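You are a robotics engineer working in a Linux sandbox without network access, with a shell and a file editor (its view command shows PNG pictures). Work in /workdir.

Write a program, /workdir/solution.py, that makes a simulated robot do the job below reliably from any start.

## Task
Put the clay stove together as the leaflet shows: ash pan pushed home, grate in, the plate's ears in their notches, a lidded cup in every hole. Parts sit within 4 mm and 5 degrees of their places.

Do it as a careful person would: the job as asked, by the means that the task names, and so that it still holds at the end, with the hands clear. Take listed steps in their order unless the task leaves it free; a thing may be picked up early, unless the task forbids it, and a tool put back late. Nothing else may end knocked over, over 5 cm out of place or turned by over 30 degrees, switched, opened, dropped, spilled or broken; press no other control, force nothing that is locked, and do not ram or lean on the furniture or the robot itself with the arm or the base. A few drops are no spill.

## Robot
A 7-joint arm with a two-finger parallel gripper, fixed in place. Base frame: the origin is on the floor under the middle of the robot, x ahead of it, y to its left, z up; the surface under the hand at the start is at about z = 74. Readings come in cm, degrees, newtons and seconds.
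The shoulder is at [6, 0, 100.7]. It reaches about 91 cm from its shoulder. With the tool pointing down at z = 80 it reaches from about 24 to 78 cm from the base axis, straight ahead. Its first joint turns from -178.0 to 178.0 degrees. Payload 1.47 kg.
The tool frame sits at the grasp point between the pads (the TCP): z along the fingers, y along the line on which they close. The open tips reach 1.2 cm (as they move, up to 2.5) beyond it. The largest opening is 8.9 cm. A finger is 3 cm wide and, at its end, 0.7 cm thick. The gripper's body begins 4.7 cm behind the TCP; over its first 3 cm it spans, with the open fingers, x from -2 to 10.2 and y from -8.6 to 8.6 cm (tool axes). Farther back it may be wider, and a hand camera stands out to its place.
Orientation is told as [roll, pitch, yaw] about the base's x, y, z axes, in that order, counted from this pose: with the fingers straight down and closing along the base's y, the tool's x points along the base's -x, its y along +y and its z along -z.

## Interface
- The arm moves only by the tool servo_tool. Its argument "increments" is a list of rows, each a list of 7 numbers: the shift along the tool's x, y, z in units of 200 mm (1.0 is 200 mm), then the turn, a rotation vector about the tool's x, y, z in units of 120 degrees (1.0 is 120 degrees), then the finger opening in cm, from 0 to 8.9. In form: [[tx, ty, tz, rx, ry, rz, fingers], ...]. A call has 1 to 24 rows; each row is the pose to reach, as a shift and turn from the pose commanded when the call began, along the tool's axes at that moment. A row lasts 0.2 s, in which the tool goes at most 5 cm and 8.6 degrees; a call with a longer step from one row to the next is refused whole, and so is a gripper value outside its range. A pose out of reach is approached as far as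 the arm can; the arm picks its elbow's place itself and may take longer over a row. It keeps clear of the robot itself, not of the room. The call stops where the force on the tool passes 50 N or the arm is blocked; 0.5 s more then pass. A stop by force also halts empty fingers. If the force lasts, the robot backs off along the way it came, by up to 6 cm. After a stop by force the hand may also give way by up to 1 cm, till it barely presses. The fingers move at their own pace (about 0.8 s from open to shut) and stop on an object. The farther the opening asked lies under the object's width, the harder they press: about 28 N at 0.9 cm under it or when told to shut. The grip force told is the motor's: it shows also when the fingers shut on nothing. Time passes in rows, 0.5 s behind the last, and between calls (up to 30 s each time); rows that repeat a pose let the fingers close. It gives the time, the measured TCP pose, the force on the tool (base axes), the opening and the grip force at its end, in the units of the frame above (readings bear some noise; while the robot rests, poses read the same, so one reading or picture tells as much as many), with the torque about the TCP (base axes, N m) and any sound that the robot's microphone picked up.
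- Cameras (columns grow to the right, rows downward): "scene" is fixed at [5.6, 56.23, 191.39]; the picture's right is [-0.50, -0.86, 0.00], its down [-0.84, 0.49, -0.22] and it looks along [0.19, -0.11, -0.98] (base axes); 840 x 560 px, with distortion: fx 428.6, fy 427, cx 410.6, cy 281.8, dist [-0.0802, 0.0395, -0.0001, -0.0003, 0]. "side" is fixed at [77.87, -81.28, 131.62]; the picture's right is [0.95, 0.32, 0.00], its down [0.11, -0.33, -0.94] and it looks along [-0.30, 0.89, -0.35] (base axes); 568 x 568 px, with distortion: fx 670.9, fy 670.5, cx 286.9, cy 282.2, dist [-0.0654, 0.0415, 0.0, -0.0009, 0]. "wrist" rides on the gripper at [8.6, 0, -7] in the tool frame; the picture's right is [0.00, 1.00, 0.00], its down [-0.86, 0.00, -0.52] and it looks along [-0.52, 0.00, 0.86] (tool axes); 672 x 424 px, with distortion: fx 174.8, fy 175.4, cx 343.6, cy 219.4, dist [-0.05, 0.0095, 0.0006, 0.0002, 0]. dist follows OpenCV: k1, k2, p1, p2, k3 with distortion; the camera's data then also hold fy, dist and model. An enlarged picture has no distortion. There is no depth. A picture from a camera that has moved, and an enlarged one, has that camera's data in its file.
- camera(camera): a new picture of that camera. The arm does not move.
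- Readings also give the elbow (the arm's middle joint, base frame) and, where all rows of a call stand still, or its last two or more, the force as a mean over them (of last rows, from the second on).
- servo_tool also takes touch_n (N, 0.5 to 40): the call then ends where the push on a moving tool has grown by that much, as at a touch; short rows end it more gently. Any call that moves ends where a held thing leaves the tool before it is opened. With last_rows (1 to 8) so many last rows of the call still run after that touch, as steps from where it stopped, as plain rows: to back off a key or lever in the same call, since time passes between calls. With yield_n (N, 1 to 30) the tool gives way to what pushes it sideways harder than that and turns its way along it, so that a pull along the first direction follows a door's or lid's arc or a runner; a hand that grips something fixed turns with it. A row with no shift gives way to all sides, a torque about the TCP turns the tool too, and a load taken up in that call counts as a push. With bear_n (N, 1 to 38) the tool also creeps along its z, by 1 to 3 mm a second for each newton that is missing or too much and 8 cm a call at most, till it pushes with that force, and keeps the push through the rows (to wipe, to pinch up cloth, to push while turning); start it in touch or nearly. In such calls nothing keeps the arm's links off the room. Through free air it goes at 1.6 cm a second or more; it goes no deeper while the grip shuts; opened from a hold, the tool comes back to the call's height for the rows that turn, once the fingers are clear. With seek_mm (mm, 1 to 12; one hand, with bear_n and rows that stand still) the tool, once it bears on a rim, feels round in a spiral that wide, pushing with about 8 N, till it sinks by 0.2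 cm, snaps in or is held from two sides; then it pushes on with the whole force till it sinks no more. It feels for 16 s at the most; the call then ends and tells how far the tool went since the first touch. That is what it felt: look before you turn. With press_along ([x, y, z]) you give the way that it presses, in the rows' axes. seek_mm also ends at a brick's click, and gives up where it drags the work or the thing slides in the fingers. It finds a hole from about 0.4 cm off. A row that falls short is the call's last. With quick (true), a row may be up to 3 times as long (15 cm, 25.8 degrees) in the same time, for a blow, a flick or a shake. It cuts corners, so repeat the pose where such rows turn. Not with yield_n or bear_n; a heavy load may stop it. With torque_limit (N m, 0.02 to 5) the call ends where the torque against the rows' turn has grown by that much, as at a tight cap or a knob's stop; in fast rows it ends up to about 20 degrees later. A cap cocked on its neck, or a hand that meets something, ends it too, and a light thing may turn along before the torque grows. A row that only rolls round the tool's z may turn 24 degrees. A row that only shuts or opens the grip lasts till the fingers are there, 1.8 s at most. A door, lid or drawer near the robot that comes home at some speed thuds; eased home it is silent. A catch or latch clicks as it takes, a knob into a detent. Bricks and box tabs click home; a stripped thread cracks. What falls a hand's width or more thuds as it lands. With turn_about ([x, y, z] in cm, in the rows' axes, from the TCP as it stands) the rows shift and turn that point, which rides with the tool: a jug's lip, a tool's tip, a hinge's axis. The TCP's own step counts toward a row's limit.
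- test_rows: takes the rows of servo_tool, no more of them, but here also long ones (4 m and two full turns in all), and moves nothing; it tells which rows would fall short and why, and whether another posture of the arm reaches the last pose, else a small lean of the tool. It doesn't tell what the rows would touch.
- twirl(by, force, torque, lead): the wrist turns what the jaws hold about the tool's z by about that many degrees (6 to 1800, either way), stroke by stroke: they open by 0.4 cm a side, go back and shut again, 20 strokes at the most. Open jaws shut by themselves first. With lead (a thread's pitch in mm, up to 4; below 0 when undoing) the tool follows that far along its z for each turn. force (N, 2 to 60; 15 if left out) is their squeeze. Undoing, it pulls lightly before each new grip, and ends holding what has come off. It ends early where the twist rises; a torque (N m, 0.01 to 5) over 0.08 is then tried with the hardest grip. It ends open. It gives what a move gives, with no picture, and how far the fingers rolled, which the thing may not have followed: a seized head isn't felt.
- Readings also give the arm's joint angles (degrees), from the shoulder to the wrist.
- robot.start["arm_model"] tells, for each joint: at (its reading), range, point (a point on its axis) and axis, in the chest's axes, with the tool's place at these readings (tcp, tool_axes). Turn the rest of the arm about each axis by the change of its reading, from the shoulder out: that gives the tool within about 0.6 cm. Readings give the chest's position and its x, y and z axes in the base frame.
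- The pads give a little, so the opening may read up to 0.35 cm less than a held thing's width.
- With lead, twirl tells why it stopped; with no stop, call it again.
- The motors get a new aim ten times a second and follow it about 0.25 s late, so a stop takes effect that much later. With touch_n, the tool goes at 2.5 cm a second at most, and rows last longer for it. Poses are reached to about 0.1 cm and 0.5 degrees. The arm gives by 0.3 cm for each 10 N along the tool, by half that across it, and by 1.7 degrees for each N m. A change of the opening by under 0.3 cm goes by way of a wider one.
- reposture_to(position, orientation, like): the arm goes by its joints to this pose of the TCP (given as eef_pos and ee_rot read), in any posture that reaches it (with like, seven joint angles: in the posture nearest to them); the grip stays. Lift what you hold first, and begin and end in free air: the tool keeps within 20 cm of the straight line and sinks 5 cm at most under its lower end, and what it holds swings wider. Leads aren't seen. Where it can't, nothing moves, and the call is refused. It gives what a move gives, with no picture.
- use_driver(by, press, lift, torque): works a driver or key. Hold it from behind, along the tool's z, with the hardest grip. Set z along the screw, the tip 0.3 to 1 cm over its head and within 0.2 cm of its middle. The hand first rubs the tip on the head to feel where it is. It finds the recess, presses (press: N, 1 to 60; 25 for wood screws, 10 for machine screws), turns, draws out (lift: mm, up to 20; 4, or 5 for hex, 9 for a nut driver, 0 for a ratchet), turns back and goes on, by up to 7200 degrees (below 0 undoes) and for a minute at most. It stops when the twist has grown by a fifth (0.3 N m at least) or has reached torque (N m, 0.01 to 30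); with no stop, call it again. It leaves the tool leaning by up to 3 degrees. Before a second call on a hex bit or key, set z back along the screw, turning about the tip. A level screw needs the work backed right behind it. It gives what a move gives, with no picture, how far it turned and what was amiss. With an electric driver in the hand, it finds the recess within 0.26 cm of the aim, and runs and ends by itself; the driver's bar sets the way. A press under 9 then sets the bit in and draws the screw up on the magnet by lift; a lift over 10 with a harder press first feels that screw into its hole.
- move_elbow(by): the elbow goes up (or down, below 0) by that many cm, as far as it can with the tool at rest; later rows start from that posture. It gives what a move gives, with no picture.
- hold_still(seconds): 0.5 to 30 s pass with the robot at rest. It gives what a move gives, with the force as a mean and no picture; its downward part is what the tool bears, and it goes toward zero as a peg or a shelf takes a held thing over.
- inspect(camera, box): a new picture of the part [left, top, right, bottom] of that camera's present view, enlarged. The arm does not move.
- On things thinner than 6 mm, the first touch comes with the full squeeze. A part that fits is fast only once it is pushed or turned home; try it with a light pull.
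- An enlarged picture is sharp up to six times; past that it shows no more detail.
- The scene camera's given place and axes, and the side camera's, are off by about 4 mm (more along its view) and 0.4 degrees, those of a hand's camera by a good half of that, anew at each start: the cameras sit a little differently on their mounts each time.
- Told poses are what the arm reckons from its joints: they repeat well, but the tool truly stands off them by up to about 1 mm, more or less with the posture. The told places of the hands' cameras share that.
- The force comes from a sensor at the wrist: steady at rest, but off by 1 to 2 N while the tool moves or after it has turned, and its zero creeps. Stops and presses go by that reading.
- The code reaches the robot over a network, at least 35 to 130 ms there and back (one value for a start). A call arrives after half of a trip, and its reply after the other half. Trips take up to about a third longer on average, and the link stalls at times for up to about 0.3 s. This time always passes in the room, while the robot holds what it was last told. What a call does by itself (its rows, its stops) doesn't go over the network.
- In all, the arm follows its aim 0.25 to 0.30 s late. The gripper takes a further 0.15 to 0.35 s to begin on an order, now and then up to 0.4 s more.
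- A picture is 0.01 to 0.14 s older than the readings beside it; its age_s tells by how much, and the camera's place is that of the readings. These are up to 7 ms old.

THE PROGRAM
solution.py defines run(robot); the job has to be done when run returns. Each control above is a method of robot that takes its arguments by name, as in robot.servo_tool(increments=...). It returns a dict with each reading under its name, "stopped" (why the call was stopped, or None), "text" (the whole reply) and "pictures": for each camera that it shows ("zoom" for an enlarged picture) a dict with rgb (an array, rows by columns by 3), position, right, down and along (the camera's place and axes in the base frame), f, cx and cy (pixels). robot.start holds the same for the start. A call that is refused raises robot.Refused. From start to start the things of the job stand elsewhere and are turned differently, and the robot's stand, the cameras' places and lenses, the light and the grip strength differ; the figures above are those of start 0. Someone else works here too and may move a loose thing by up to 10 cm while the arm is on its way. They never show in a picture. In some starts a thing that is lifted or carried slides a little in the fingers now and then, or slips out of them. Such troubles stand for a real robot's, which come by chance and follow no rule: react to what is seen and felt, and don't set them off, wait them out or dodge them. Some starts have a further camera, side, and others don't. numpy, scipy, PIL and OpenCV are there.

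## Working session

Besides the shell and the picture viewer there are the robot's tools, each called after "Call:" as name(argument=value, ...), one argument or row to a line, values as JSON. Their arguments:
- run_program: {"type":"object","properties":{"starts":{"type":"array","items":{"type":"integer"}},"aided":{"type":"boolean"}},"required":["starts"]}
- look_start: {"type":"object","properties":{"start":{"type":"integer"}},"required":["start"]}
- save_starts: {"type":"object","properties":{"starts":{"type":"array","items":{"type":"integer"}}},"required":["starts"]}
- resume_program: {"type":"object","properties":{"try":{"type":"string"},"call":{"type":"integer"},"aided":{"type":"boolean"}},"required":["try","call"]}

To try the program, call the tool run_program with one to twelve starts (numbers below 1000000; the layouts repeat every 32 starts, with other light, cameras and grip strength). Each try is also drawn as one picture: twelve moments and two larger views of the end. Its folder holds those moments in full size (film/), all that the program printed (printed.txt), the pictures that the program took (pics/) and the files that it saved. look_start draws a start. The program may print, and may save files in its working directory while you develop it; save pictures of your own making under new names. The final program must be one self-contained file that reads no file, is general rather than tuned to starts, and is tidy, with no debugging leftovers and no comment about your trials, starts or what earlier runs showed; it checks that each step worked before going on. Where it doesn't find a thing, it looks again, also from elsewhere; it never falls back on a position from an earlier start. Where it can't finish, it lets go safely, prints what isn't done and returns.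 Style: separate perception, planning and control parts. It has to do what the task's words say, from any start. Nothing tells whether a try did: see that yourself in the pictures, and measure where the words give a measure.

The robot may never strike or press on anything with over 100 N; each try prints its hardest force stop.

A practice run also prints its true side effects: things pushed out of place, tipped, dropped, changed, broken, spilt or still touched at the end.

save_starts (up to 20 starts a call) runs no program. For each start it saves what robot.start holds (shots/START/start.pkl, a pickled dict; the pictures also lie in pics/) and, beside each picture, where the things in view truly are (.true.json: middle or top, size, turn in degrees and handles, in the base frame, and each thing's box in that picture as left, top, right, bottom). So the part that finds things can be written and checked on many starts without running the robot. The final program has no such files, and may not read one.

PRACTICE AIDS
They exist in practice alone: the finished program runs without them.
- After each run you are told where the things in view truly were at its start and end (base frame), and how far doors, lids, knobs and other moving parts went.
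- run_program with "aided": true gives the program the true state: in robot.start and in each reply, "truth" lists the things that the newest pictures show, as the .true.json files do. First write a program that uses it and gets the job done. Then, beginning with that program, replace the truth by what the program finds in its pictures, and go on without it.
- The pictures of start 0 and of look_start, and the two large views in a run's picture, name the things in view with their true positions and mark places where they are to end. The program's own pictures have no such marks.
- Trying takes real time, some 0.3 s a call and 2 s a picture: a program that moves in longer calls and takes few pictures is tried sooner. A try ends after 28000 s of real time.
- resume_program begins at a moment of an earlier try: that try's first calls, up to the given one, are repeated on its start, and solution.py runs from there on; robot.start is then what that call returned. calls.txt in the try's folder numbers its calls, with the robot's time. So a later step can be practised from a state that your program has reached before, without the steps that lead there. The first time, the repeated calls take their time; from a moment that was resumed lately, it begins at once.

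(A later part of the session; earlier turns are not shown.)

Call:
run_program(
  starts=[214,215,216,217,218,219,220,221,222,223],
  aided=true,
)

```text
start 214: the program ran to its end; ended at 576 s after 384 calls; force stops 0; side effects: none; picture: runs/034_start214/film.png
truly, at the start (base frame, cm): clay stove middle [49.7, 21.1, 79.3], turned -90.0 degrees; ash pan middle [34.0, 61.5, 75.6], turned 2.0 degrees; fire grate middle [29.7, 34.6, 75.7], turned 0.0 degrees; mould plate middle [60.6, 52.8, 76.2], turned 25.0 degrees; clay cake cup middle [52.4, -3.5, 75.2], turned -147.0 degrees; clay cup lid middle [40.5, 3.9, 75.7], turned -64.0 degrees; clay cake cup middle [59.0, -28.6, 75.2], turned 138.0 degrees; clay cup lid middle [40.8, -4.8, 75.7], turned -109.0 degrees; clay cake cup middle [47.5, -17.5, 75.2], turned 89.0 degrees; clay cup lid middle [37.9, -15.2, 75.7], turned -84.0 degrees; clay cake cup middle [31.8, 8.4, 75.2], turned -63.0 degrees; clay cup lid middle [30.0, 19.5, 75.7], turned -101.0 degrees; clay cake cup middle [59.5, -16.6, 75.2], turned 64.0 degrees; clay cup lid middle [29.8, -4.0, 75.7], turned 134.0 degrees; clay cake cup middle [41.3, -28.7, 75.2], turned 45.0 degrees; clay cup lid middle [30.1, -15.2, 75.7], turned 161.0 degrees
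truly, at the end (base frame, cm): clay stove middle [49.7, 21.1, 79.3], turned -90.0 degrees; ash pan middle [44.2, 21.2, 76.2], turned -90.0 degrees; fire grate middle [49.7, 21.1, 80.7], turned -30.0 degrees; mould plate middle [49.7, 21.1, 85.9], turned 89.0 degrees; clay cake cup middle [53.2, 26.9, 85.1], turned -73.0 degrees; clay cup lid middle [56.6, 21.0, 87.4], turned -49.0 degrees; clay cake cup middle [43.0, 21.2, 85.1], turned -134.0 degrees; clay cup lid middle [53.2, 15.2, 87.4], turned -81.0 degrees; clay cake cup middle [53.1, 15.2, 85.1], turned 164.0 degrees; clay cup lid middle [46.4, 15.3, 87.4], turned -37.0 degrees; clay cake cup middle [56.6, 20.9, 85.1], turned -48.0 degrees; clay cup lid middle [53.2, 26.8, 87.4], turned -125.0 degrees; clay cake cup middle [46.4, 27.0, 85.1], turned 92.0 degrees; clay cup lid middle [46.4, 26.9, 87.4], turned -177.0 degrees; clay cake cup middle [46.4, 15.2, 85.1], turned 103.0 degrees; clay cup lid middle [43.1, 21.2, 87.4], turned -140.0 degrees
The stove is put together.

start 215: the program ran to its end; ended at 622 s after 380 calls; force stops 0; side effects: none; picture: runs/034_start215/film.png
truly, at the start (base frame, cm): clay stove middle [31.9, 44.5, 79.3], turned -47.0 degrees; ash pan middle [-9.4, 60.6, 75.6], turned 47.0 degrees; fire grate middle [8.5, 60.4, 75.7], turned -41.0 degrees; mould plate middle [28.5, 78.7, 76.2], turned 50.0 degrees; clay cake cup middle [39.0, 21.2, 75.2], turned -40.0 degrees; clay cup lid middle [10.0, 38.8, 75.7], turned -91.0 degrees; clay cake cup middle [60.7, 25.9, 75.2], turned 53.0 degrees; clay cup lid middle [43.4, 29.7, 75.7], turned -104.0 degrees; clay cake cup middle [47.9, 1.0, 75.2], turned 154.0 degrees; clay cup lid middle [58.9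, 15.0, 75.7], turned -19.0 degrees; clay cake cup middle [26.1, 20.7, 75.2], turned 34.0 degrees; clay cup lid middle [31.7, 13.2, 75.7], turned -11.0 degrees; clay cake cup middle [52.2, 38.0, 75.2], turned -46.0 degrees; clay cup lid middle [71.7, 12.8, 75.7], turned -114.0 degrees; clay cake cup middle [52.1, 23.1, 75.2], turned 114.0 degrees; clay cup lid middle [50.7, 9.9, 75.7], turned 42.0 degrees
truly, at the end (base frame, cm): clay stove middle [31.9, 44.5, 79.3], turned -47.0 degrees; ash pan middle [27.9, 40.7, 76.2], turned -47.0 degrees; fire grate middle [31.9, 44.6, 80.7], turned -73.0 degrees; mould plate middle [31.9, 44.5, 85.9], turned -47.0 degrees; clay cake cup middle [38.4, 42.5, 85.1], turned 33.0 degrees; clay cup lid middle [30.4, 51.2, 87.4], turned -108.0 degrees; clay cake cup middle [33.3, 37.9, 85.1], turned 80.0 degrees; clay cup lid middle [37.0, 49.0, 87.4], turned -15.0 degrees; clay cake cup middle [26.9, 40.0, 85.1], turned -118.0 degrees; clay cup lid middle [33.3, 37.9, 87.4], turned 24.0 degrees; clay cake cup middle [30.4, 51.2, 85.1], turned 122.0 degrees; clay cup lid middle [38.4, 42.5, 87.4], turned 18.0 degrees; clay cake cup middle [36.9, 49.1, 85.1], turned -34.0 degrees; clay cup lid middle [27.0, 40.0, 87.4], turned -57.0 degrees; clay cake cup middle [25.4, 46.7, 85.1], turned 142.0 degrees; clay cup lid middle [25.4, 46.7, 87.4], turned 102.0 degrees
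The stove is put together.

start 216: the program ran to its end; ended at 670 s after 430 calls; force stops 0; side effects: none; picture: runs/034_start216/film.png
truly, at the start (base frame, cm): clay stove middle [42.5, -12.9, 79.3], turned -84.0 degrees; ash pan middle [29.1, 31.3, 75.6], turned 159.0 degrees; fire grate middle [29.8, 7.4, 75.7], turned -80.0 degrees; mould plate middle [60.6, 28.2, 76.2], turned -106.0 degrees; clay cake cup middle [42.8, -32.8, 75.2], turned -93.0 degrees; clay cup lid middle [34.1, -32.3, 75.7], turned 114.0 degrees; clay cake cup middle [52.5, -37.9, 75.2], turned -94.0 degrees; clay cup lid middle [31.7, -57.5, 75.7], turned 38.0 degrees; clay cake cup middle [52.5, -50.4, 75.2], turned 10.0 degrees; clay cup lid middle [22.3, -31.1, 75.7], turned 21.0 degrees; clay cake cup middle [24.1, -7.1, 75.2], turned -84.0 degrees; clay cup lid middle [23.1, -22.0, 75.7], turned -141.0 degrees; clay cake cup middle [25.7, -39.5, 75.2], turned -75.0 degrees; clay cup lid middle [23.0, -49.7, 75.7], turned -107.0 degrees; clay cake cup middle [39.7, -43.6, 75.2], turned -99.0 degrees; clay cup lid middle [42.8, -55.2, 75.7], turned 149.0 degrees
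truly, at the end (base frame, cm): clay stove middle [42.5, -12.9, 79.3], turned -84.0 degrees; ash pan middle [37.1, -13.4, 76.2], turned -84.0 degrees; fire grate middle [42.6, -12.8, 80.7], turned -119.0 degrees; mould plate middle [42.5, -12.9, 85.9], turned -85.0 degrees; clay cake cup middle [49.3, -12.3, 85.1], turned -58.0 degrees; clay cup lid middle [49.3, -12.3, 87.4], turned 150.0 degrees; clay cake cup middle [45.3, -6.7, 85.1], turned -104.0 degrees; clay cup lid middle [35.8, -13.5, 87.4], turned 74.0 degrees; clay cake cup middle [35.7, -13.5, 85.1], turned 0.0 degrees; clay cup lid middle [46.4, -18.4, 87.4], turned 57.0 degrees; clay cake cup middle [46.5, -18.5, 85.1], turned 42.0 degrees; clay cup lid middle [45.2, -6.6, 87.4], turned -108.0 degrees; clay cake cup middle [38.6, -7.4, 85.1], turned -25.0 degrees; clay cup lid middle [39.8, -19.1, 87.4], turned -71.0 degrees; clay cake cup middle [39.8, -19.1, 85.1], turned -49.0 degrees; clay cup lid middle [38.6, -7.4, 87.4], turned -161.0 degrees
The stove is put together.

start 217: the program ran to its end; ended at 637 s after 406 calls; force stops 0; side effects: none; picture: runs/034_start217/film.png
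truly, at the start (base frame, cm): clay stove middle [50.5, 16.6, 79.3], turned -89.0 degrees; ash pan middle [30.2, 58.9, 75.6], turned -1.0 degrees; fire grate middle [33.4, 35.7, 75.7], turned -84.0 degrees; mould plate middle [61.9, 51.7, 76.2], turned 52.0 degrees; clay cake cup middle [58.8, -9.0, 75.2], turned 85.0 degrees; clay cup lid middle [36.3, -10.4, 75.7], turned -112.0 degrees; clay cake cup middle [50.1, -22.7, 75.2], turned 83.0 degrees; clay cup lid middle [56.9, -32.9, 75.7], turned -115.0 degrees; clay cake cup middle [58.1, -22.0, 75.2], turned 178.0 degrees; clay cup lid middle [41.0, -24.3, 75.7], turned -120.0 degrees; clay cake cup middle [48.5, -1.0, 75.2], turned -94.0 degrees; clay cup lid middle [39.0, -0.9, 75.7], turned -77.0 degrees; clay cake cup middle [47.5, -9.5, 75.2], turned 75.0 degrees; clay cup lid middle [31.4, -23.4, 75.7], turned -121.0 degrees; clay cake cup middle [44.4, -34.0, 75.2], turned -165.0 degrees; clay cup lid middle [32.1, 14.4, 75.7], turned -36.0 degrees
truly, at the end (base frame, cm): clay stove middle [50.5, 16.6, 79.3], turned -89.0 degrees; ash pan middle [45.0, 16.7, 76.2], turned -89.0 degrees; fire grate middle [50.5, 16.6, 80.7], turned -113.0 degrees; mould plate middle [50.5, 16.7, 85.9], turned 91.0 degrees; clay cake cup middle [54.2, 10.9, 85.1], turned 146.0 degrees; clay cup lid middle [54.2, 10.8, 87.4], turned -81.0 degrees; clay cake cup middle [47.0, 22.6, 85.1], turned 98.0 degrees; clay cup lid middle [43.7, 16.6, 87.4], turned -54.0 degrees; clay cake cup middle [47.3, 10.7, 85.1], turned -151.0 degrees; clay cup lid middle [47.0, 22.7, 87.4], turned -58.0 degrees; clay cake cup middle [57.2, 16.8, 85.1], turned 13.0 degrees; clay cup lid middle [57.2, 16.8, 87.4], turned -61.0 degrees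; clay cake cup middle [53.9, 22.7, 85.1], turned -179.0 degrees; clay cup lid middle [47.2, 10.7, 87.4], turned -60.0 degrees; clay cake cup middle [43.8, 16.6, 85.1], turned -59.0 degrees; clay cup lid middle [53.9, 22.7, 87.4], turned 40.0 degrees
The stove is put together.

start 218: the program ran to its end; ended at 635 s after 421 calls; force stops 0; side effects: none; picture: runs/034_start218/film.png
truly, at the start (base frame, cm): clay stove middle [54.3, -11.2, 79.3], turned -87.0 degrees; ash pan middle [40.2, 35.1, 75.6], turned 159.0 degrees; fire grate middle [39.4, 8.0, 75.7], turned -72.0 degrees; mould plate middle [65.1, 23.6, 76.2], turned 76.0 degrees; clay cake cup middle [64.9, -30.0, 75.2], turned -91.0 degrees; clay cup lid middle [35.5, -18.1, 75.7], turned 107.0 degrees; clay cake cup middle [61.1, -40.8, 75.2], turned -70.0 degrees; clay cup lid middle [55.2, -49.1, 75.7], turned -99.0 degrees; clay cake cup middle [65.3, -51.0, 75.2], turned -100.0 degrees; clay cup lid middle [47.2, -48.9, 75.7], turned -82.0 degrees; clay cake cup middle [50.5, -29.9, 75.2], turned -108.0 degrees; clay cup lid middle [35.0, -31.0, 75.7], turned 21.0 degrees; clay cake cup middle [44.9, -40.5, 75.2], turned -97.0 degrees; clay cup lid middle [34.3, -58.2, 75.7], turned -166.0 degrees; clay cake cup middle [47.0, -60.1, 75.2], turned -102.0 degrees; clay cup lid middle [35.7, -44.3, 75.7], turned 93.0 degrees
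truly, at the end (base frame, cm): clay stove middle [54.3, -11.2, 79.3], turned -87.0 degrees; ash pan middle [48.8, -11.6, 76.2], turned -87.0 degrees; fire grate middle [54.4, -11.2, 80.7], turned -97.0 degrees; mould plate middle [54.4, -11.2, 85.9], turned 93.0 degrees; clay cake cup middle [57.6, -5.1, 85.1], turned -118.0 degrees; clay cup lid middle [61.2, -10.7, 87.4], turned 132.0 degrees; clay cake cup middle [47.7, -11.6, 85.1], turned -95.0 degrees; clay cup lid middle [51.5, -17.3, 87.4], turned -74.0 degrees; clay cake cup middle [61.3, -10.7, 85.1], turned -67.0 degrees; clay cup lid middle [50.7, -5.5, 87.4], turned -36.0 degrees; clay cake cup middle [58.2, -16.9, 85.1], turned -107.0 degrees; clay cup lid middle [58.1, -17.0, 87.4], turned 49.0 degrees; clay cake cup middle [50.8, -5.5, 85.1], turned -72.0 degrees; clay cup lid middle [47.7, -11.6, 87.4], turned -115.0 degrees; clay cake cup middle [51.5, -17.2, 85.1], turned -53.0 degrees; clay cup lid middle [57.5, -5.1, 87.4], turned 139.0 degrees
ash pan: the ash pan does not stand as expected
The stove is put together.

start 219: the program ran to its end; ended at 737 s after 475 calls; force stops 0; side effects: none; picture: runs/034_start219/film.png
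truly, at the start (base frame, cm): clay stove middle [56.6, 3.8, 79.3], turned -90.0 degrees; ash pan middle [44.9, 38.1, 75.6], turned -4.0 degrees; fire grate middle [36.6, 13.3, 75.7], turned -92.0 degrees; mould plate middle [75.1, 31.3, 76.2], turned 4.0 degrees; clay cake cup middle [61.8, -16.6, 75.2], turned -174.0 degrees; clay cup lid middle [49.3, -36.9, 75.7], turned 158.0 degrees; clay cake cup middle [49.5, -47.9, 75.2], turned 42.0 degrees; clay cup lid middle [50.4, -27.8, 75.7], turned -78.0 degrees; clay cake cup middle [60.2, -37.7, 75.2], turned -156.0 degrees; clay cup lid middle [39.3, -10.8, 75.7], turned 15.0 degrees; clay cake cup middle [59.4, -24.9, 75.2], turned -121.0 degrees; clay cup lid middle [35.4, -36.6, 75.7], turned -6.0 degrees; clay cake cup middle [48.8, -15.6, 75.2], turned 46.0 degrees; clay cup lid middle [36.2, 1.4, 75.7], turned -89.0 degrees; clay cake cup middle [32.8, -19.6, 75.2], turned -118.0 degrees; clay cup lid middle [63.4, -50.4, 75.7], turned 77.0 degrees
truly, at the end (base frame, cm): clay stove middle [56.6, 3.8, 79.3], turned -90.0 degrees; ash pan middle [51.1, 3.6, 76.2], turned -90.0 degrees; fire grate middle [56.5, 3.7, 80.7], turned -118.0 degrees; mould plate middle [56.6, 3.6, 85.9], turned -90.0 degrees; clay cake cup middle [60.1, 9.5, 85.1], turned 172.0 degrees; clay cup lid middle [53.2, -2.4, 87.4], turned -157.0 degrees; clay cake cup middle [49.9, 3.5, 85.1], turned 162.0 degrees; clay cup lid middle [53.1, 9.4, 87.4], turned -32.0 degrees; clay cake cup middle [53.3, -2.4, 85.1], turned -125.0 degrees; clay cup lid middle [63.4, 3.7, 87.4], turned 33.0 degrees; clay cake cup middle [60.2, -2.3, 85.1], turned -46.0 degrees; clay cup lid middle [49.8, 3.5, 87.4], turned 54.0 degrees; clay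 cake cup middle [63.5, 3.7, 85.1], turned 61.0 degrees; clay cup lid middle [59.9, 9.5, 87.4], turned 91.0 degrees; clay cake cup middle [53.2, 9.5, 85.1], turned -88.0 degrees; clay cup lid middle [60.2, -2.3, 87.4], turned 109.0 degrees
ash pan: the lid is no longer where it was
lids: the lid does not sit properly
The stove is put together.

start 220: the program ran to its end; ended at 636 s after 403 calls; force stops 0; side effects: none; picture: runs/034_start220/film.png
truly, at the start (base frame, cm): clay stove middle [50.8, 3.5, 79.3], turned -93.0 degrees; ash pan middle [30.1, 39.4, 75.6], turned 10.0 degrees; fire grate middle [31.8, 20.6, 75.7], turned -92.0 degrees; mould plate middle [56.6, 39.5, 76.2], turned -73.0 degrees; clay cake cup middle [37.3, -26.8, 75.2], turned -174.0 degrees; clay cup lid middle [27.9, -8.1, 75.7], turned 86.0 degrees; clay cake cup middle [59.9, -24.1, 75.2], turned -98.0 degrees; clay cup lid middle [59.3, -15.3, 75.7], turned -76.0 degrees; clay cake cup middle [55.1, -41.7, 75.2], turned 0.0 degrees; clay cup lid middle [34.8, -41.1, 75.7], turned 82.0 degrees; clay cake cup middle [45.3, -15.0, 75.2], turned -71.0 degrees; clay cup lid middle [28.9, -0.1, 75.7], turned -66.0 degrees; clay cake cup middle [47.5, -24.9, 75.2], turned -90.0 degrees; clay cup lid middle [29.3, -18.9, 75.7], turned 98.0 degrees; clay cake cup middle [44.7, -40.9, 75.2], turned -103.0 degrees; clay cup lid middle [28.7, -32.0, 75.7], turned 131.0 degrees
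truly, at the end (base frame, cm): clay stove middle [50.8, 3.5, 79.3], turned -93.0 degrees; ash pan middle [45.3, 3.7, 76.2], turned -93.0 degrees; fire grate middle [50.8, 3.5, 80.7], turned -124.0 degrees; mould plate middle [50.8, 3.5, 85.9], turned -93.0 degrees; clay cake cup middle [47.7, 9.5, 85.1], turned -131.0 degrees; clay cup lid middle [53.9, -2.5, 87.4], turned 96.0 degrees; clay cake cup middle [54.0, -2.5, 85.1], turned 4.0 degrees; clay cup lid middle [57.5, 3.2, 87.4], turned -63.0 degrees; clay cake cup middle [44.1, 3.8, 85.1], turned 103.0 degrees; clay cup lid middle [44.1, 3.8, 87.4], turned 138.0 degrees; clay cake cup middle [57.6, 3.2, 85.1], turned -2.0 degrees; clay cup lid middle [54.5, 9.2, 87.4], turned -18.0 degrees; clay cake cup middle [54.6, 9.2, 85.1], turned 13.0 degrees; clay cup lid middle [47.7, 9.5, 87.4], turned 156.0 degrees; clay cake cup middle [47.2, -2.3, 85.1], turned -61.0 degrees; clay cup lid middle [47.2, -2.3, 87.4], turned -171.0 degrees
lids: the lid is no longer where it was
The stove is put together.

start 221: the program ran to its end; ended at 865 s after 558 calls; force stops 0; side effects: none; picture: runs/034_start221/film.png
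truly, at the start (base frame, cm): clay stove middle [50.0, 10.0, 79.3], turned -90.0 degrees; ash pan middle [31.5, 47.8, 75.6], turned -172.0 degrees; fire grate middle [32.1, 25.4, 75.7], turned -88.0 degrees; mould plate middle [52.7, 42.2, 76.2], turned 92.0 degrees; clay cake cup middle [60.3, -9.9, 75.2], turned 42.0 degrees; clay cup lid middle [44.2, -7.7, 75.7], turned -160.0 degrees; clay cake cup middle [52.9, -27.1, 75.2], turned 110.0 degrees; clay cup lid middle [40.2, -40.8, 75.7], turned -13.0 degrees; clay cake cup middle [61.8, -39.5, 75.2], turned 119.0 degrees; clay cup lid middle [44.7, -31.9, 75.7], turned -98.0 degrees; clay cake cup middle [30.9, -17.8, 75.2], turned -119.0 degrees; clay cup lid middle [32.9, 3.1, 75.7], turned -32.0 degrees; clay cake cup middle [40.9, -16.6, 75.2], turned -33.0 degrees; clay cup lid middle [31.4, -7.1, 75.7], turned -70.0 degrees; clay cake cup middle [52.0, -10.3, 75.2], turned -177.0 degrees; clay cup lid middle [34.1, -29.3, 75.7], turned 56.0 degrees
truly, at the end (base frame, cm): clay stove middle [50.0, 10.0, 79.3], turned -90.0 degrees; ash pan middle [44.5, 10.0, 76.2], turned -90.0 degrees; fire grate middle [50.0, 10.1, 80.7], turned -118.0 degrees; mould plate middle [50.0, 10.0, 85.9], turned 90.0 degrees; clay cake cup middle [53.5, 16.0, 85.1], turned 117.0 degrees; clay cup lid middle [56.7, 10.0, 87.4], turned -70.0 degrees; clay cake cup middle [46.6, 4.2, 85.1], turned 118.0 degrees; clay cup lid middle [43.3, 10.1, 87.4], turned 50.0 degrees; clay cake cup middle [43.2, 10.0, 85.1], turned -106.0 degrees; clay cup lid middle [46.5, 4.2, 87.4], turned -50.0 degrees; clay cake cup middle [46.6, 16.0, 85.1], turned -74.0 degrees; clay cup lid middle [53.4, 4.1, 87.4], turned 111.0 degrees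; clay cake cup middle [53.4, 4.1, 85.1], turned 1.0 degrees; clay cup lid middle [53.5, 15.9, 87.4], turned -41.0 degrees; clay cake cup middle [56.8, 10.0, 85.1], turned -151.0 degrees; clay cup lid middle [46.6, 16.0, 87.4], turned 117.0 degrees
grate: the grate does not stand as expected
grate: the arm did not arrive: stopped in row 7: the held thing left the tool
cups: the cup does not sit properly
cups: the cup does not sit properly
cups: the arm did not arrive: stopped in row 8: the held thing left the tool
The stove is put together.

start 222: the program ran to its end; ended at 747 s after 462 calls; force stops 0; side effects: none; picture: runs/034_start222/film.png
truly, at the start (base frame, cm): clay stove middle [60.0, 10.0, 79.3], turned -90.0 degrees; ash pan middle [45.0, 57.2, 75.6], turned 1.0 degrees; fire grate middle [50.9, 32.6, 75.7], turned -93.0 degrees; mould plate middle [77.4, 40.4, 76.2], turned 117.0 degrees; clay cake cup middle [48.4, -36.2, 75.2], turned 83.0 degrees; clay cup lid middle [52.3, -11.2, 75.7], turned 150.0 degrees; clay cake cup middle [67.3, -21.2, 75.2], turned -144.0 degrees; clay cup lid middle [41.7, 17.8, 75.7], turned -88.0 degrees; clay cake cup middle [61.3, -11.5, 75.2], turned 19.0 degrees; clay cup lid middle [51.6, -21.6, 75.7], turned 125.0 degrees; clay cake cup middle [37.6, -14.5, 75.2], turned -14.0 degrees; clay cup lid middle [40.0, -6.5, 75.7], turned -90.0 degrees; clay cake cup middle [59.2, -29.8, 75.2], turned 93.0 degrees; clay cup lid middle [36.5, 0.8, 75.7], turned -100.0 degrees; clay cake cup middle [58.7, -37.8, 75.2], turned -23.0 degrees; clay cup lid middle [40.8, -26.6, 75.7], turned -24.0 degrees
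truly, at the end (base frame, cm): clay stove middle [60.0, 10.0, 79.3], turned -90.0 degrees; ash pan middle [54.5, 10.1, 76.2], turned -90.0 degrees; fire grate middle [60.1, 10.1, 80.7], turned -123.0 degrees; mould plate middle [60.1, 10.0, 85.9], turned 90.0 degrees; clay cake cup middle [56.8, 4.1, 85.1], turned 122.0 degrees; clay cup lid middle [63.5, 15.9, 87.4], turned 180.0 degrees; clay cake cup middle [63.6, 15.9, 85.1], turned -39.0 degrees; clay cup lid middle [66.8, 10.0, 87.4], turned -102.0 degrees; clay cake cup middle [66.9, 10.0, 85.1], turned 49.0 degrees; clay cup lid middle [56.8, 4.1, 87.4], turned 157.0 degrees; clay cake cup middle [63.5, 4.1, 85.1], turned 120.0 degrees; clay cup lid middle [63.4, 4.1, 87.4], turned -81.0 degrees; clay cake cup middle [56.7, 15.9, 85.1], turned 137.0 degrees; clay cup lid middle [56.7, 15.9, 87.4], turned -81.0 degrees; clay cake cup middle [53.4, 10.0, 85.1], turned 81.0 degrees; clay cup lid middle [53.4, 10.0, 87.4], turned 20.0 degrees
ash pan: the lid is no longer where it was
ash pan: the ash pan is hard to reach
ash pan: the arm did not arrive: stopped in row 12: the held thing left the tool
The stove is put together.

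start 223: the program ran to its end; ended at 607 s after 391 calls; force stops 0; side effects: none; picture: runs/034_start223/film.png
truly, at the start (base frame, cm): clay stove middle [50.0, 20.0, 79.3], turned -90.0 degrees; ash pan middle [31.8, 63.2, 75.6], turned -25.0 degrees; fire grate middle [33.6, 38.7, 75.7], turned -94.0 degrees; mould plate middle [56.1, 47.7, 76.2], turned -174.0 degrees; clay cake cup middle [56.2, 1.8, 75.2], turned 19.0 degrees; clay cup lid middle [29.1, -27.2, 75.7], turned -70.0 degrees; clay cake cup middle [47.0, 3.6, 75.2], turned 86.0 degrees; clay cup lid middle [39.4, -7.7, 75.7], turned 1.0 degrees; clay cake cup middle [59.7, -29.7, 75.2], turned -54.0 degrees; clay cup lid middle [59.8, -13.6, 75.7], turned -92.0 degrees; clay cake cup middle [49.5, -25.2, 75.2], turned 154.0 degrees; clay cup lid middle [30.3, 26.4, 75.7], turned 123.0 degrees; clay cake cup middle [31.3, 7.2, 75.2], turned 141.0 degrees; clay cup lid middle [31.7, -4.0, 75.7], turned 166.0 degrees; clay cake cup middle [46.0, -15.8, 75.2], turned -150.0 degrees; clay cup lid middle [47.6, -6.4, 75.7], turned 118.0 degrees
truly, at the end (base frame, cm): clay stove middle [50.0, 20.0, 79.3], turned -90.0 degrees; ash pan middle [44.5, 20.1, 76.2], turned -90.0 degrees; fire grate middle [50.0, 20.1, 80.7], turned -123.0 degrees; mould plate middle [50.1, 20.1, 85.9], turned 90.0 degrees; clay cake cup middle [53.5, 25.9, 85.1], turned 124.0 degrees; clay cup lid middle [43.2, 20.0, 87.4], turned 8.0 degrees; clay cake cup middle [56.9, 20.1, 85.1], turned 35.0 degrees; clay cup lid middle [53.4, 25.8, 87.4], turned 47.0 degrees; clay cake cup middle [43.2, 20.1, 85.1], turned 47.0 degrees; clay cup lid middle [46.8, 14.3, 87.4], turned -62.0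 degrees; clay cake cup middle [46.7, 14.3, 85.1], turned -160.0 degrees; clay cup lid middle [46.8, 26.0, 87.4], turned 105.0 degrees; clay cake cup middle [53.5, 14.2, 85.1], turned -149.0 degrees; clay cup lid middle [53.6, 14.2, 87.4], turned -161.0 degrees; clay cake cup middle [46.8, 26.0, 85.1], turned -119.0 degrees; clay cup lid middle [56.9, 20.2, 87.4], turned 157.0 degrees
The stove is put together.
```

```bash
cd /workdir && python3 dev/acc.py 034; python3 dev/sum.py 034 | cut -c1-220 | head -70; cat dev/acc.py; cat dev/lg.sh
```

```text
pan 10 rms 0.120 [0.1 0.2 0.2 0.2]
grate 10 rms 0.100 [0.1  0.14 0.14 0.14]
plate 10 rms 0.095 [0.05 0.15 0.19 0.2 ]
plate yaw 10 rms 0.447 [0. 1. 1. 1.]
cup/stove 60 rms 0.161 [0.13 0.23 0.32 0.33]
cup/plate 60 rms 0.111 [0.1  0.18 0.21 0.21]
lid/stove 60 rms 0.164 [0.13 0.27 0.31 0.31]
lid/plate 60 rms 0.126 [0.1  0.2  0.22 0.22]
lid/cup 60 rms 0.091 [0.1  0.14 0.17 0.2 ]
runmax 10 rms 0.228 [0.22 0.29 0.31 0.31]
== 034_start214 ['[384 576]  END real 393 cpu 29 pics 104']
   final 15 0 [] [0.1, 0, 0, 0.22, 0.22]
== 034_start215 ['[380 622]  END real 432 cpu 27 pics 103']
   final 15 0 [] [0.05, 0.1, 0, 0.21, 0.21]
== 034_start216 ['[430 670]  END real 469 cpu 31 pics 115']
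   final 15 0 [] [0.11, 0.14, 0, 0.11, 0.12]
== 034_start217 ['[406 637]  END real 458 cpu 32 pics 108']
   final 15 0 [] [0.2, 0, 0.1, 0.24, 0.27]
== 034_start218 ['[421 635]  END real 435 cpu 32 pics 116']
   [42 71] SETBACK the ash pan does not stand as expected
   final 15 0 [] [0.11, 0.1, 0.1, 0.29, 0.29]
== 034_start219 ['[475 737]  END real 513 cpu 40 pics 125']
   [35 59] SETBACK the lid is no longer where it was
   [308 484] SETBACK the lid does not sit properly
   [324 510] SILHOUETTE pic 318 321 324 lid [63.42 3.78 85.62] tilt 1 share 1.00 cpu 2 err [-0.05 0.2 -0.08] dyaw 0.0 true tilt 0
   final 15 0 [] [0.2, 0.14, 0.2, 0.33, 0.31]
== 034_start220 ['[403 636]  END real 442 cpu 32 pics 109']
   [280 458] SETBACK the lid is no longer where it was
   final 15 0 [] [0.09, 0, 0, 0.14, 0.14]
== 034_start221 ['[558 865]  END real 594 cpu 49 pics 150']
   [74 140] SETBACK the grate does not stand as expected
   [92 164] SETBACK stopped in row 7: the held thing left the tool
   [217 341] SETBACK the cup does not sit properly
   [233 366] SILHOUETTE pic 227 230 233 cup [53.51 4.02 83.97] tilt 2 share 0.99 cpu 1 err [ 0.08 -0.05 0.07] dyaw 0.0 true tilt 0
   [270 432] SETBACK the cup does not sit properly
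   [286 457] SILHOUETTE pic 280 283 286 cup [53.42 4.13 83.93] tilt 2 share 0.99 cpu 2 err [ 0.08 -0.06 0.02] dyaw 0.0 true tilt 0
   [347 556] SETBACK stopped in row 8: the held thing left the tool
   final 15 0 [] [0, 0.1, 0, 0.15, 0.14]
== 034_start222 ['[462 747]  END real 503 cpu 40 pics 123']
   [23 47] SETBACK the lid is no longer where it was
   [60 104] SETBACK the ash pan is hard to reach
   [77 134] SILHOUETTE pic 71 74 77 ash pan [ 78.52 -22.11 81. ] tilt 38 share 0.58 cpu 3 err [ 33.15 -80.22 6.66] dyaw 179.3 true tilt 0
   [102 188] SETBACK stopped in row 12: the held thing left the tool
   final 15 0 [] [0.1, 0.14, 0.1, 0.2, 0.2]
== 034_start223 ['[391 607]  END real 434 cpu 33 pics 106']
   final 15 0 [] [0.1, 0.1, 0.14, 0.23, 0.28]
import sys,glob,re,numpy as np
np.set_printoptions(precision=2,suppress=True,linewidth=170)
H=np.array([(6.8*np.cos(a),6.8*np.sin(a)) for a in np.radians(np.arange(30,360,60))])
E={k:[] for k in ['pan','grate','plate','plate yaw','cup/stove','cup/plate','lid/stove','lid/plate','lid/cup','runmax']}
for pat in sys.argv[1:]:
  for d in sorted(glob.glob(f'/workdir/runs/{pat}*')):
    if 'put together' not in open(d+'/printed.txt').read(): continue
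    P={}
    for m in re.finditer(r'FINAL (.*?) \[(.*?)\] (\S+) (\S+)',open(d+'/log.txt').read()): P.setdefault(m[1],[]).append((*np.array(m[2].split(),float)[:2],float(m[3])))
    P={k:np.array(v) for k,v in P.items()}
    if len(P)<6: continue
    pl=P['mould plate'][0]; y=np.radians((pl[2]+90)%180-90); HP=H@np.array([[np.cos(y),np.sin(y)],[-np.sin(y),np.cos(y)]])+pl[:2]
    d2=lambda A,B: np.linalg.norm(A[:,None,:2]-B[None,:,:2],axis=2).min(1)
    c,l=P['clay cake cup'],P['clay cup lid']
    E['pan']+=[np.hypot(P['ash pan'][0,0],P['ash pan'][0,1]+5.5)]; E['grate']+=[np.hypot(*P['fire grate'][0,:2])]; E['plate']+=[np.hypot(*pl[:2])]; E['plate yaw']+=[abs(np.degrees(y))]
    for k,v in (('cup/stove',d2(c,H)),('cup/plate',d2(c,HP)),('lid/stove',d2(l,H)),('lid/plate',d2(l,HP)),('lid/cup',d2(l,c))): E[k]+=list(v)
    E['runmax']+=[d2(l,H).max()]
for k,v in E.items(): print(k,len(v),'rms %.3f'%np.sqrt(np.mean(np.square(v))),np.percentile(v,[50,90,99,100]))
#!/bin/bash
# lg.sh run from to
awk -v a=$2 -v b=$3 '{n=substr($1,2)+0; if(n>=a&&n<=b)print}' /workdir/runs/$1*/log.txt | grep -v 'FINAL\| miss ' | sed 's/  */ /g; s/STOP stopped in/STOP/; s/the force on the tool changed by as much as was asked.*/touch/; s/, /,/g' | cut -c1-${4:-170}
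```

```bash
cd /workdir && echo 219; dev/lg.sh 034_start219 292 308 200| grep -v "^\[[0-9 ]*\] held"; echo 221; dev/lg.sh 034_start221 203 217 200| grep -E "measure|SETB"; dev/lg.sh 034_start221 255 270 200| grep -E "measure|SETB"; echo 222; dev/lg.sh 034_start222 0 62 330 | grep -E "world|SETB|calib"
```

```text
219
[293 462] measure pic 293 lid [63.44 3.77 89.12] yaw 33.8 tilt 0.5 share 0.94 moved [ 0. -0.02 -0.04] err [-0.05 0.17 0.12] dyaw 0.0 true tilt 1
[293 462] measure pic 293 lid [63.44 3.77 89.12] yaw 33.8 tilt 0.5 share 0.94 moved [ 0. -0.02 -0.04] err [-0.05 0.17 0.12] dyaw 0.0 true tilt 1
[294 462] measure pic 294 cup [63.41 3.89 83.92] yaw 18.0 tilt 0.0 share 0.80 moved [-0.03 0.12 0. ] err [-0.09 0.19 0.02] dyaw 0.0 true tilt 0
[295 463] . servo 3 [63.04,3.94,93.94] [-0.3,20.0,173.0] F [-0.4,-0.1,-0.2] w 1.48 q [9,9,-4,118,-6,34,16] 
[296 465] . servo 7 4 [63.11,3.94,91.7] [0.1,20.3,173.6] F [-0.1,0.0,-0.4] w 1.48 q [9,11,-4,120,-6,30,16] 
[297 469] . servo 15 8 [63.16,3.9,90.5] [-0.3,20.4,173.5] F [-0.4,0.2,0.4] w 1.48 q [9,12,-4,120,-6,28,16] STOP row 14: touch
[298 470] . servo 1 [63.16,3.89,90.5] [-0.7,20.1,173.4] F [0.2,-0.1,0.1] w 3.35 q [8,12,-4,120,-5,28,15] 
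[299 471] . servo 5 [63.14,3.98,95.4] [-0.6,20.1,173.4] F [0.0,-0.3,-0.1] w 3.35 q [9,8,-4,117,-5,36,15] 
[301 472] measure pic 301 lid [63.56 3.81 85.9 ] yaw 33.2 tilt 3.2 share 0.94 moved [ 0.04 -0.05 0.16] err [0.14 0.16 0.2 ] dyaw 0.0 true tilt 0
[302 476] . servo 13 [63.42,3.82,96.32] [0.3,0.1,103.7] F [0.3,0.1,-0.1] w 8.84 q [12,21,-10,90,4,69,78] 
[305 482] . servo 22 [63.41,3.89,96.29] [0.0,0.1,-110.3] F [0.6,0.0,0.0] w 8.84 q [-4,21,9,91,-3,69,-64] 
[306 483] . servo 3 [63.39,3.93,96.34] [0.0,0.1,-96.0] F [0.6,0.1,0.0] w 8.84 q [-5,21,11,91,-4,69,-78] 
[308 484] measure pic 301 304 308 lid [63.47 3.77 85.66] yaw 33.0 tilt 2.8 share 0.81 moved [ 0.07 -0.13 -0.02] err [ 0.05 0.2 -0.04] dyaw 0.0 true tilt 0
[308 484] SETBACK the lid does not sit properly
[308 484] > recover
[308 484] > free_hand
221
[209 326] measure pic 209 cup [53.41 4.14 83.89] yaw 74.6 tilt 2.8 share 0.86 moved [-0.11 -0.03 -0.05] err [ 0.06 0.01 -0.01] dyaw 0.0 true tilt 0
[217 341] measure pic 209 213 217 cup [53.38 4.12 83.88] yaw 74.8 tilt 2.9 share 0.82 moved [-0.1 -0.02 -0.05] err [ 0.03 -0.01 -0.02] dyaw 0.0 true tilt 0
[217 341] SETBACK the cup does not sit properly
[255 406] measure pic 255 mould plate [50.1 10.07 83.75] yaw 89.5 tilt 0.0 share 0.87 moved [ 0.02 0.02 -0. ] err [0.1 0.07 0.05] dyaw -0.5 true tilt 0
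[262 417] measure pic 262 cup [53.3 4.21 83.9 ] yaw 14.6 tilt 2.8 share 0.88 moved [-0.21 0.06 -0.03] err [ 0.06 -0.01 0. ] dyaw 0.0 true tilt 0
[270 432] measure pic 262 266 270 cup [53.3 4.18 83.88] yaw 14.5 tilt 2.7 share 0.83 moved [-0.16 0.02 -0.05] err [ 0.05 -0.04 -0.02] dyaw 0.0 true tilt 0
[270 432] SETBACK the cup does not sit properly
222
[7 13] world pic 7 h pan(71.0,-26.8) grate(50.4,33.2) plate(76.9,41.1) cup(37.4,-14.0) cup(48.3,-35.5) cup(58.6,-37.0) cup(59.1,-29.1) cup(61.0,-10.7) cup(67.1,-20.4) lid(36.2,1.3) lid(39.7,-5.9) lid(41.2,18.3) lid(40.2,-25.9) lid(51.7,-10.4) lid(51.0,-20.8)
[7 13] world pic 7 h pan(71.0,-26.8) grate(50.4,33.2) plate(76.9,41.1) cup(37.4,-14.0) cup(48.3,-35.5) cup(58.6,-37.0) cup(59.1,-29.1) cup(61.0,-10.7) cup(67.1,-20.4) lid(36.2,1.3) lid(39.7,-5.9) lid(41.2,18.3) lid(40.2,-25.9) lid(51.7,-10.4) lid(51.0,-20.8) leaflet [77.31 -6.48] -93
[20 41] calibrate [-0.15 0.19 0.18] [-0.17 -0.02 0.02] [59.97 10.02 74. ] yaw -90.04 share 0.88 err [-0.03 0.02 -0. ] dyaw -0.0 true tilt 0
[23 47] world pic 23 h pan(71.5,-27.4) grate(50.9,32.6) plate(77.4,40.5) cup(48.8,-36.1) cup(59.0,-37.6) cup(59.5,-29.7) cup(61.5,-11.3) cup(67.6,-21.0) lid(40.6,-26.5) lid(52.1,-11.0) lid(51.5,-21.4) cup(37.5,-14.5) lid(40.1,-6.4) lid(43.0,4.3) lid(41.7,17.6)
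[23 47] SETBACK the lid is no longer where it was
[27 52] world pic 27 h pan(71.5,-27.4) grate(50.9,32.6) plate(77.4,40.5) cup(48.8,-36.1) cup(59.0,-37.6) cup(59.5,-29.7) cup(61.5,-11.3) cup(67.6,-21.0) lid(40.6,-26.5) cup(37.5,-14.4) lid(40.1,-6.4) lid(41.7,17.7) lid(42.9,4.2) lid(51.4,-21.7) lid(52.2,-11.1)
[33 62] world pic 33 h pan(71.5,-27.4) grate(50.9,32.6) plate(77.4,40.5) cup(48.8,-36.1) cup(59.0,-37.6) cup(59.5,-29.7) cup(61.5,-11.3) cup(67.6,-21.0) lid(40.6,-26.5) cup(37.5,-14.4) lid(40.1,-6.4) lid(51.4,-21.7) lid(52.2,-11.1) lid(41.8,17.9) lid(42.8,4.5)
[48 84] world pic 48 h pan(71.5,-27.4) grate(50.9,32.6) plate(77.4,40.5) cup(48.8,-36.1) cup(59.0,-37.6) cup(59.5,-29.7) cup(61.5,-11.3) cup(67.6,-21.0) lid(40.6,-26.5) lid(51.4,-21.7) cup(37.8,-14.7) lid(40.0,-6.5) lid(42.9,4.2) lid(52.3,-11.3) lid(41.4,21.9)
[60 104] SETBACK the ash pan is hard to reach
```

```bash
cd /workdir && grep -h calibrate runs/03[34]*/log.txt | sed 's/  */ /g' | cut -c1-200; for r in 033_start205 034_start219; do echo $r; n=$(grep -m1 "> fit_plate" runs/$r/log.txt | sed 's/^\[//; s/ .*//'); dev/lg.sh $r $n $((n+22)) 200 | grep -v world; done
```

```text
[18 39] calibrate [-0.04 -0.13 -0.34] [-0.13 0.06 0.05] [45.32 40.92 74. ] yaw -43.42 share 0.81 err [ 0.02 0.02 -0. ] dyaw 0.6 true tilt 0
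[18 38] calibrate [ 0.09 -0.13 -0.06] [-0.09 0.19 0.08] [37.97 48.35 73.99] yaw -47.51 share 0.78 err [-0.03 -0.05 -0.01] dyaw -0.5 true tilt 0
[20 41] calibrate [-0.17 -0.12 -0.18] [ 0.08 -0.17 -0.04] [45.67 38.68 73.99] yaw -38.31 share 0.80 err [-0.03 -0.12 -0.01] dyaw -0.3 true tilt 0
[20 41] calibrate [-0.28 -0.05 -0.59] [0.07 0.05 0.08] [36.32 48.54 74. ] yaw -40.73 share 0.90 err [-0.18 0.04 -0. ] dyaw 0.3 true tilt 0
[23 48] calibrate [ 0.07 0.1 -0.11] [-0.11 -0. -0.03] [35.34 49.49 73.99] yaw -44.89 share 0.90 err [-0.06 -0.01 -0.01] dyaw 0.1 true tilt 0
[20 39] calibrate [-0.06 -0.16 -0.07] [-0.1 0.21 0.14] [49.91 15.13 73.99] yaw -90.09 share 0.86 err [-0.09 0.13 -0.01] dyaw -0.1 true tilt 0
[22 47] calibrate [-0.01 0.1 -0.08] [-0.42 -0.03 -0.04] [35.24 43.74 74. ] yaw -44.93 share 0.88 err [ 0.04 -0.06 -0. ] dyaw 0.1 true tilt 0
[20 42] calibrate [ 0.06 0.22 -0.12] [-0.12 -0.13 -0.03] [37.99 48.26 74. ] yaw -48.84 share 0.89 err [-0.01 -0.04 -0. ] dyaw 0.2 true tilt 0
[18 37] calibrate [0.02 0.09 0.34] [-0.14 0.24 0.15] [ 38.89 -38.91 74.01] yaw -134.94 share 0.89 err [-0.01 -0.01 0.01] dyaw 0.1 true tilt 0
[18 36] calibrate [0.05 0.07 0.14] [ 0.09 -0.09 -0.08] [54.97 20.03 74.01] yaw -90.27 share 0.80 err [-0.03 0.03 0.01] dyaw -0.3 true tilt 0
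[19 37] calibrate [-0.17 0.19 -0.06] [0.16 0.18 0.12] [54.94 -0.05 73.99] yaw -90.18 share 0.88 err [-0.06 -0.05 -0.01] dyaw -0.2 true tilt 0
[17 32] calibrate [-0. -0.18 0.03] [-0.06 0.03 0.04] [49.71 21.1 74.02] yaw -90.62 share 0.89 err [ 0.01 -0. 0.02] dyaw -0.6 true tilt 0
[20 44] calibrate [ 0.28 -0.01 -0.21] [-0.29 0.14 -0.01] [32.01 44.51 74. ] yaw -46.97 share 0.87 err [ 0.11 0.01 -0. ] dyaw 0.0 true tilt 0
[18 37] calibrate [ 0.44 -0.07 0.19] [-0.22 0.08 -0.08] [ 42.52 -12.89 74. ] yaw -84.40 share 0.80 err [0.02 0.01 0. ] dyaw -0.4 true tilt 0
[19 40] calibrate [-0.14 0.26 0.3 ] [0.05 0.24 0.19] [50.32 16.6 74.01] yaw -89.28 share 0.83 err [-0.18 -0. 0.01] dyaw -0.3 true tilt 0
[18 36] calibrate [ 0.01 -0.08 -0.24] [-0.09 0.16 0.11] [ 54.35 -11.2 73.99] yaw -86.41 share 0.90 err [ 0.05 0. -0.01] dyaw 0.6 true tilt 0
[17 31] calibrate [ 0.16 0.21 -0.11] [ 0.08 0.02 -0.02] [56.5 3.85 74. ] yaw -89.65 share 0.75 err [-0.1 0.05 -0. ] dyaw 0.4 true tilt 0
[18 38] calibrate [ 0.24 -0.07 0.15] [-0.29 0.15 -0. ] [50.8 3.48 74.01] yaw -92.60 share 0.81 err [-0. -0.02 0.01] dyaw 0.4 true tilt 0
[17 32] calibrate [ 0.16 -0.14 0.52] [-0.15 -0.09 -0.12] [50.03 10.03 74. ] yaw -89.90 share 0.80 err [0.03 0.03 0. ] dyaw 0.1 true tilt 0
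[20 41] calibrate [-0.15 0.19 0.18] [-0.17 -0.02 0.02] [59.97 10.02 74. ] yaw -90.04 share 0.88 err [-0.03 0.02 -0. ] dyaw -0.0 true tilt 0
[16 30] calibrate [ 0.16 0. -0.35] [ 0.1 -0.05 -0.09] [49.92 20. 74. ] yaw -90.12 share 0.84 err [-0.09 -0. -0. ] dyaw -0.1 true tilt 0
033_start205
[86 156] measure pic 86 grate [45.64 38.73 79.09] yaw -23.3 tilt 0.1 share 0.93 moved [-0.03 -0.02 0.02] err [0.04 0.03 0.09] dyaw 0.0 true tilt 0
[86 156] > fit_plate
[86 156] > seat mould plate
[86 156] > pick mould plate[35.11 71.26 74. ]
[87 161] . servo 14 [34.98,70.84,90.85] [0.3,30.0,-112.2] F [0.4,1.0,-0.6] w 5.04 q [45,49,33,74,-38,36,20] 
[90 162] measure pic 90 mould plate [35.05 71.65 74.01] yaw 142.6 tilt 0.0 share 0.69 moved [-0.19 0.1 0.01] err [-0.05 -0.05 0.01] dyaw -0.4 true tilt 0
[91 164] . servo 7 [34.89,71.19,82.3] [0.3,30.0,-112.2] F [0.3,0.8,-0.6] w 5.04 q [48,56,28,74,-42,28,24] 
[93 165] measure pic 93 mould plate [35.11 71.7 74.01] yaw 142.8 tilt 0.0 share 0.66 moved [0.06 0.05 0.01] err [ 0.01 -0. 0.01] dyaw -0.2 true tilt 0
[94 166] . servo 3 [34.86,71.28,81.82] [-0.4,30.0,-112.5] F [0.1,1.1,-0.8] w 5.04 q [48,56,28,74,-42,28,24] 
[95 169] . servo 9 6 [34.98,71.17,78.69] [0.2,29.9,-112.2] F [-0.3,0.1,-0.1] w 5.04 q [50,59,26,73,-43,25,25] 
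[96 170] . servo 1 [34.93,71.18,78.67] [0.1,29.9,-112.2] F [-0.5,-0.2,0.2] w 2.12 q [50,59,26,73,-43,25,25] 
[96 170] > insert
[97 175] . servo 17 [45.48,38.2,91.84] [0.2,30.0,-113.1] F [0.1,0.3,-5.8] w 2.12 q [-34,20,76,131,-16,18,-17] 
[97 175] held [ 0.22 0.4 -2.44] yaw 142.0 tilt 0 [87.1,91.7]
[99 176] measure pic 99 mould plate [45.73 38.71 87.33] yaw 141.6 tilt 0.1 share 0.82 moved [ 0.01 -0. 0.14] err [0.03 0.01 0.13] dyaw -0.4 true tilt 0
[99 176] measure pic 99 mould plate [45.73 38.71 87.33] yaw 141.6 tilt 0.1 share 0.82 moved [ 0.01 -0. 0.14] err [0.03 0.01 0.13] dyaw -0.4 true tilt 0
[100 177] . servo 3 [45.43,38.13,91.8] [0.2,30.0,-113.1] F [0.0,0.0,-5.5] w 2.12 q [-35,20,76,131,-16,18,-17] 
[100 177] held [ 0.17 0.47 -2.5 ] yaw 142.0 tilt 0 [87.0,91.6]
[101 179] . servo 7 4 [45.37,38.2,89.59] [0.2,30.0,-113.1] F [0.4,0.1,-5.2] w 2.12 q [-28,21,69,132,-18,14,-15] 
[101 179] held [ 0.23 0.4 -2.49] yaw 142.0 tilt 0 [84.8,89.4]
[102 182] . servo 15 8 [45.48,38.2,88.35] [0.2,30.0,-113.1] F [0.2,0.3,-3.6] w 2.12 q [-24,22,65,132,-20,12,-15] STOP row 11: touch
[102 182] held [ 0.22 0.4 -2.45] yaw 142.0 tilt 0 [83.7,88.1]
[103 183] . servo 1 [45.48,38.2,88.35] [0.2,30.0,-113.1] F [0.0,0.5,-0.7] w 5.01 q [-24,22,64,132,-20,12,-15] 
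[104 185] . servo 9 [45.55,38.11,100.76] [0.3,30.1,-113.1] F [0.2,0.1,-0.5] w 5.01 q [-56,19,101,124,-12,32,-17] 
[106 186] measure pic 106 mould plate [45.7 38.61 83.83] yaw 141.6 tilt 0.2 share 0.77 moved [-0.02 -0.1 -0.01] err [0. 0.01 0.13] dyaw -0.4 true tilt 0
[106 186] > fit_cups
[106 186] > seat_all cup
[106 186] > seat cup mould plate[45.7 38.61 83.74]
[106 186] > pick cup[80.5 18.65 74. ]
[107 190] . servo 8 [37.59,30.51,109.97] [-0.2,0.3,-125.1] F [-0.6,-1.4,0.7] w 6.8 q [-69,16,123,103,-13,85,0] 
[108 193] . repos 0 [37.54,30.47,109.98] [-0.4,0.3,-125.1] F [0.0,-1.0,0.4] w 6.8 q [41,-8,2,104,1,84,-11] 
034_start219
[113 194] measure pic 113 grate [56.5 3.8 79.01] yaw -29.7 tilt 1.2 share 0.90 moved [-0.06 -0.03 -0.04] err [0.04 0.09 0.01] dyaw 0.0 true tilt 0
[113 194] > fit_plate
[113 194] > seat mould plate
[113 194] > pick mould plate[75.24 31.36 74. ]
[114 198] . servo 14 [74.94,30.97,90.79] [0.0,29.8,-130.8] F [-0.2,-0.1,0.4] w 5.04 q [15,44,10,74,12,36,-37] 
[117 199] measure pic 117 mould plate [74.8 31.47 74.01] yaw 3.9 tilt 0.0 share 0.86 moved [-0.25 0.21 0.01] err [-0.3 0.17 0.01] dyaw -0.1 true tilt 0
[118 202] . servo 7 [74.37,31.13,82.17] [-0.1,29.9,-131.3] F [0.0,0.2,0.7] w 5.04 q [14,50,11,79,13,26,-39] 
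[120 203] measure pic 120 mould plate [74.85 31.5 74.01] yaw 4.0 tilt 0.0 share 0.86 moved [0.06 0.03 0.01] err [-0.25 0.2 0.01] dyaw -0.0 true tilt 0
[121 204] . servo 3 [74.6,31.15,81.92] [0.0,29.9,-130.8] F [0.4,0.0,0.6] w 5.04 q [14,51,11,78,13,26,-40] 
[122 206] . servo 9 6 [74.45,31.12,78.61] [-0.1,30.0,-131.3] F [-0.2,0.0,-0.2] w 5.04 q [14,54,12,78,13,23,-40] 
[123 208] . servo 1 [74.46,31.08,78.62] [-0.1,29.9,-131.3] F [-0.4,0.0,0.0] w 2.12 q [14,54,12,78,13,23,-40] 
[123 208] > insert
[124 213] . servo 18 [56.1,4.21,91.72] [-0.3,29.8,135.4] F [0.0,-0.1,-5.9] w 2.12 q [77,2,-65,131,-39,37,86] 
[124 213] held [ 0.4 -0.61 -2.52] yaw -89.0 tilt 1 [86.8,91.5]
[126 214] measure pic 126 mould plate [56.56 3.8 87.18] yaw -89.3 tilt 0.3 share 0.89 moved [ 0.01 -0. 0.06] err [0.06 0.19 0.18] dyaw -0.3 true tilt 0
[126 214] measure pic 126 mould plate [56.56 3.8 87.18] yaw -89.3 tilt 0.3 share 0.89 moved [ 0.01 -0. 0.06] err [0.06 0.19 0.18] dyaw -0.3 true tilt 0
[127 215] . servo 3 [56.08,4.21,91.75] [-0.2,29.8,135.0] F [0.0,0.1,-6.0] w 2.12 q [77,2,-65,131,-39,38,86] 
[127 215] held [ 0.42 -0.61 -2.55] yaw -90.0 tilt 0 [86.9,91.5]
[128 217] . servo 7 4 [56.03,4.34,89.63] [0.5,30.1,135.4] F [0.1,0.2,-5.5] w 2.12 q [75,7,-64,132,-36,33,85] 
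[128 217] held [ 0.37 -0.64 -2.53] yaw -90.0 tilt 0 [84.9,89.4]
[129 220] . servo 15 8 [56.12,4.26,88.36] [0.4,30.1,135.3] F [0.0,-0.1,-3.9] w 2.12 q [73,10,-62,133,-34,30,84] STOP row 11: touch
[129 220] held [ 0.38 -0.56 -2.46] yaw -90.0 tilt 0 [83.7,88.1]
[130 222] . servo 1 [56.12,4.25,88.37] [0.4,30.1,135.3] F [-0.1,0.0,-0.1] w 5.0 q [73,10,-62,133,-34,30,84] 
[131 224] . servo 9 [56.05,4.24,100.73] [0.2,30.3,135.1] F [0.2,0.0,0.0] w 5.0 q [78,-12,-59,122,-45,57,86] 
[133 225] measure pic 133 mould plate [56.62 3.78 83.93] yaw -89.8 tilt 0.3 share 0.81 moved [ 0.09 -0.04 0.12] err [0.01 0.18 0.23] dyaw 0.2 true tilt 0
[133 225] > fit_cups
[133 225] > seat_all cup
[133 225] > seat cup mould plate[56.62 3.78 83.75]
[133 225] > pick cup[ 48.77 -15.52 74. ]
[134 229] . servo 12 [49.91,3.69,110.03] [0.0,0.0,-165.0] F [0.3,-0.3,0.0] w 6.8 q [95,-33,-67,101,-30,92,15] 
[135 231] . repos 0 [49.98,3.64,110.02] [-0.1,0.1,-164.9] F [0.3,-0.1,-0.1] w 6.8 q [5,-7,0,103,0,84,-10] 
```

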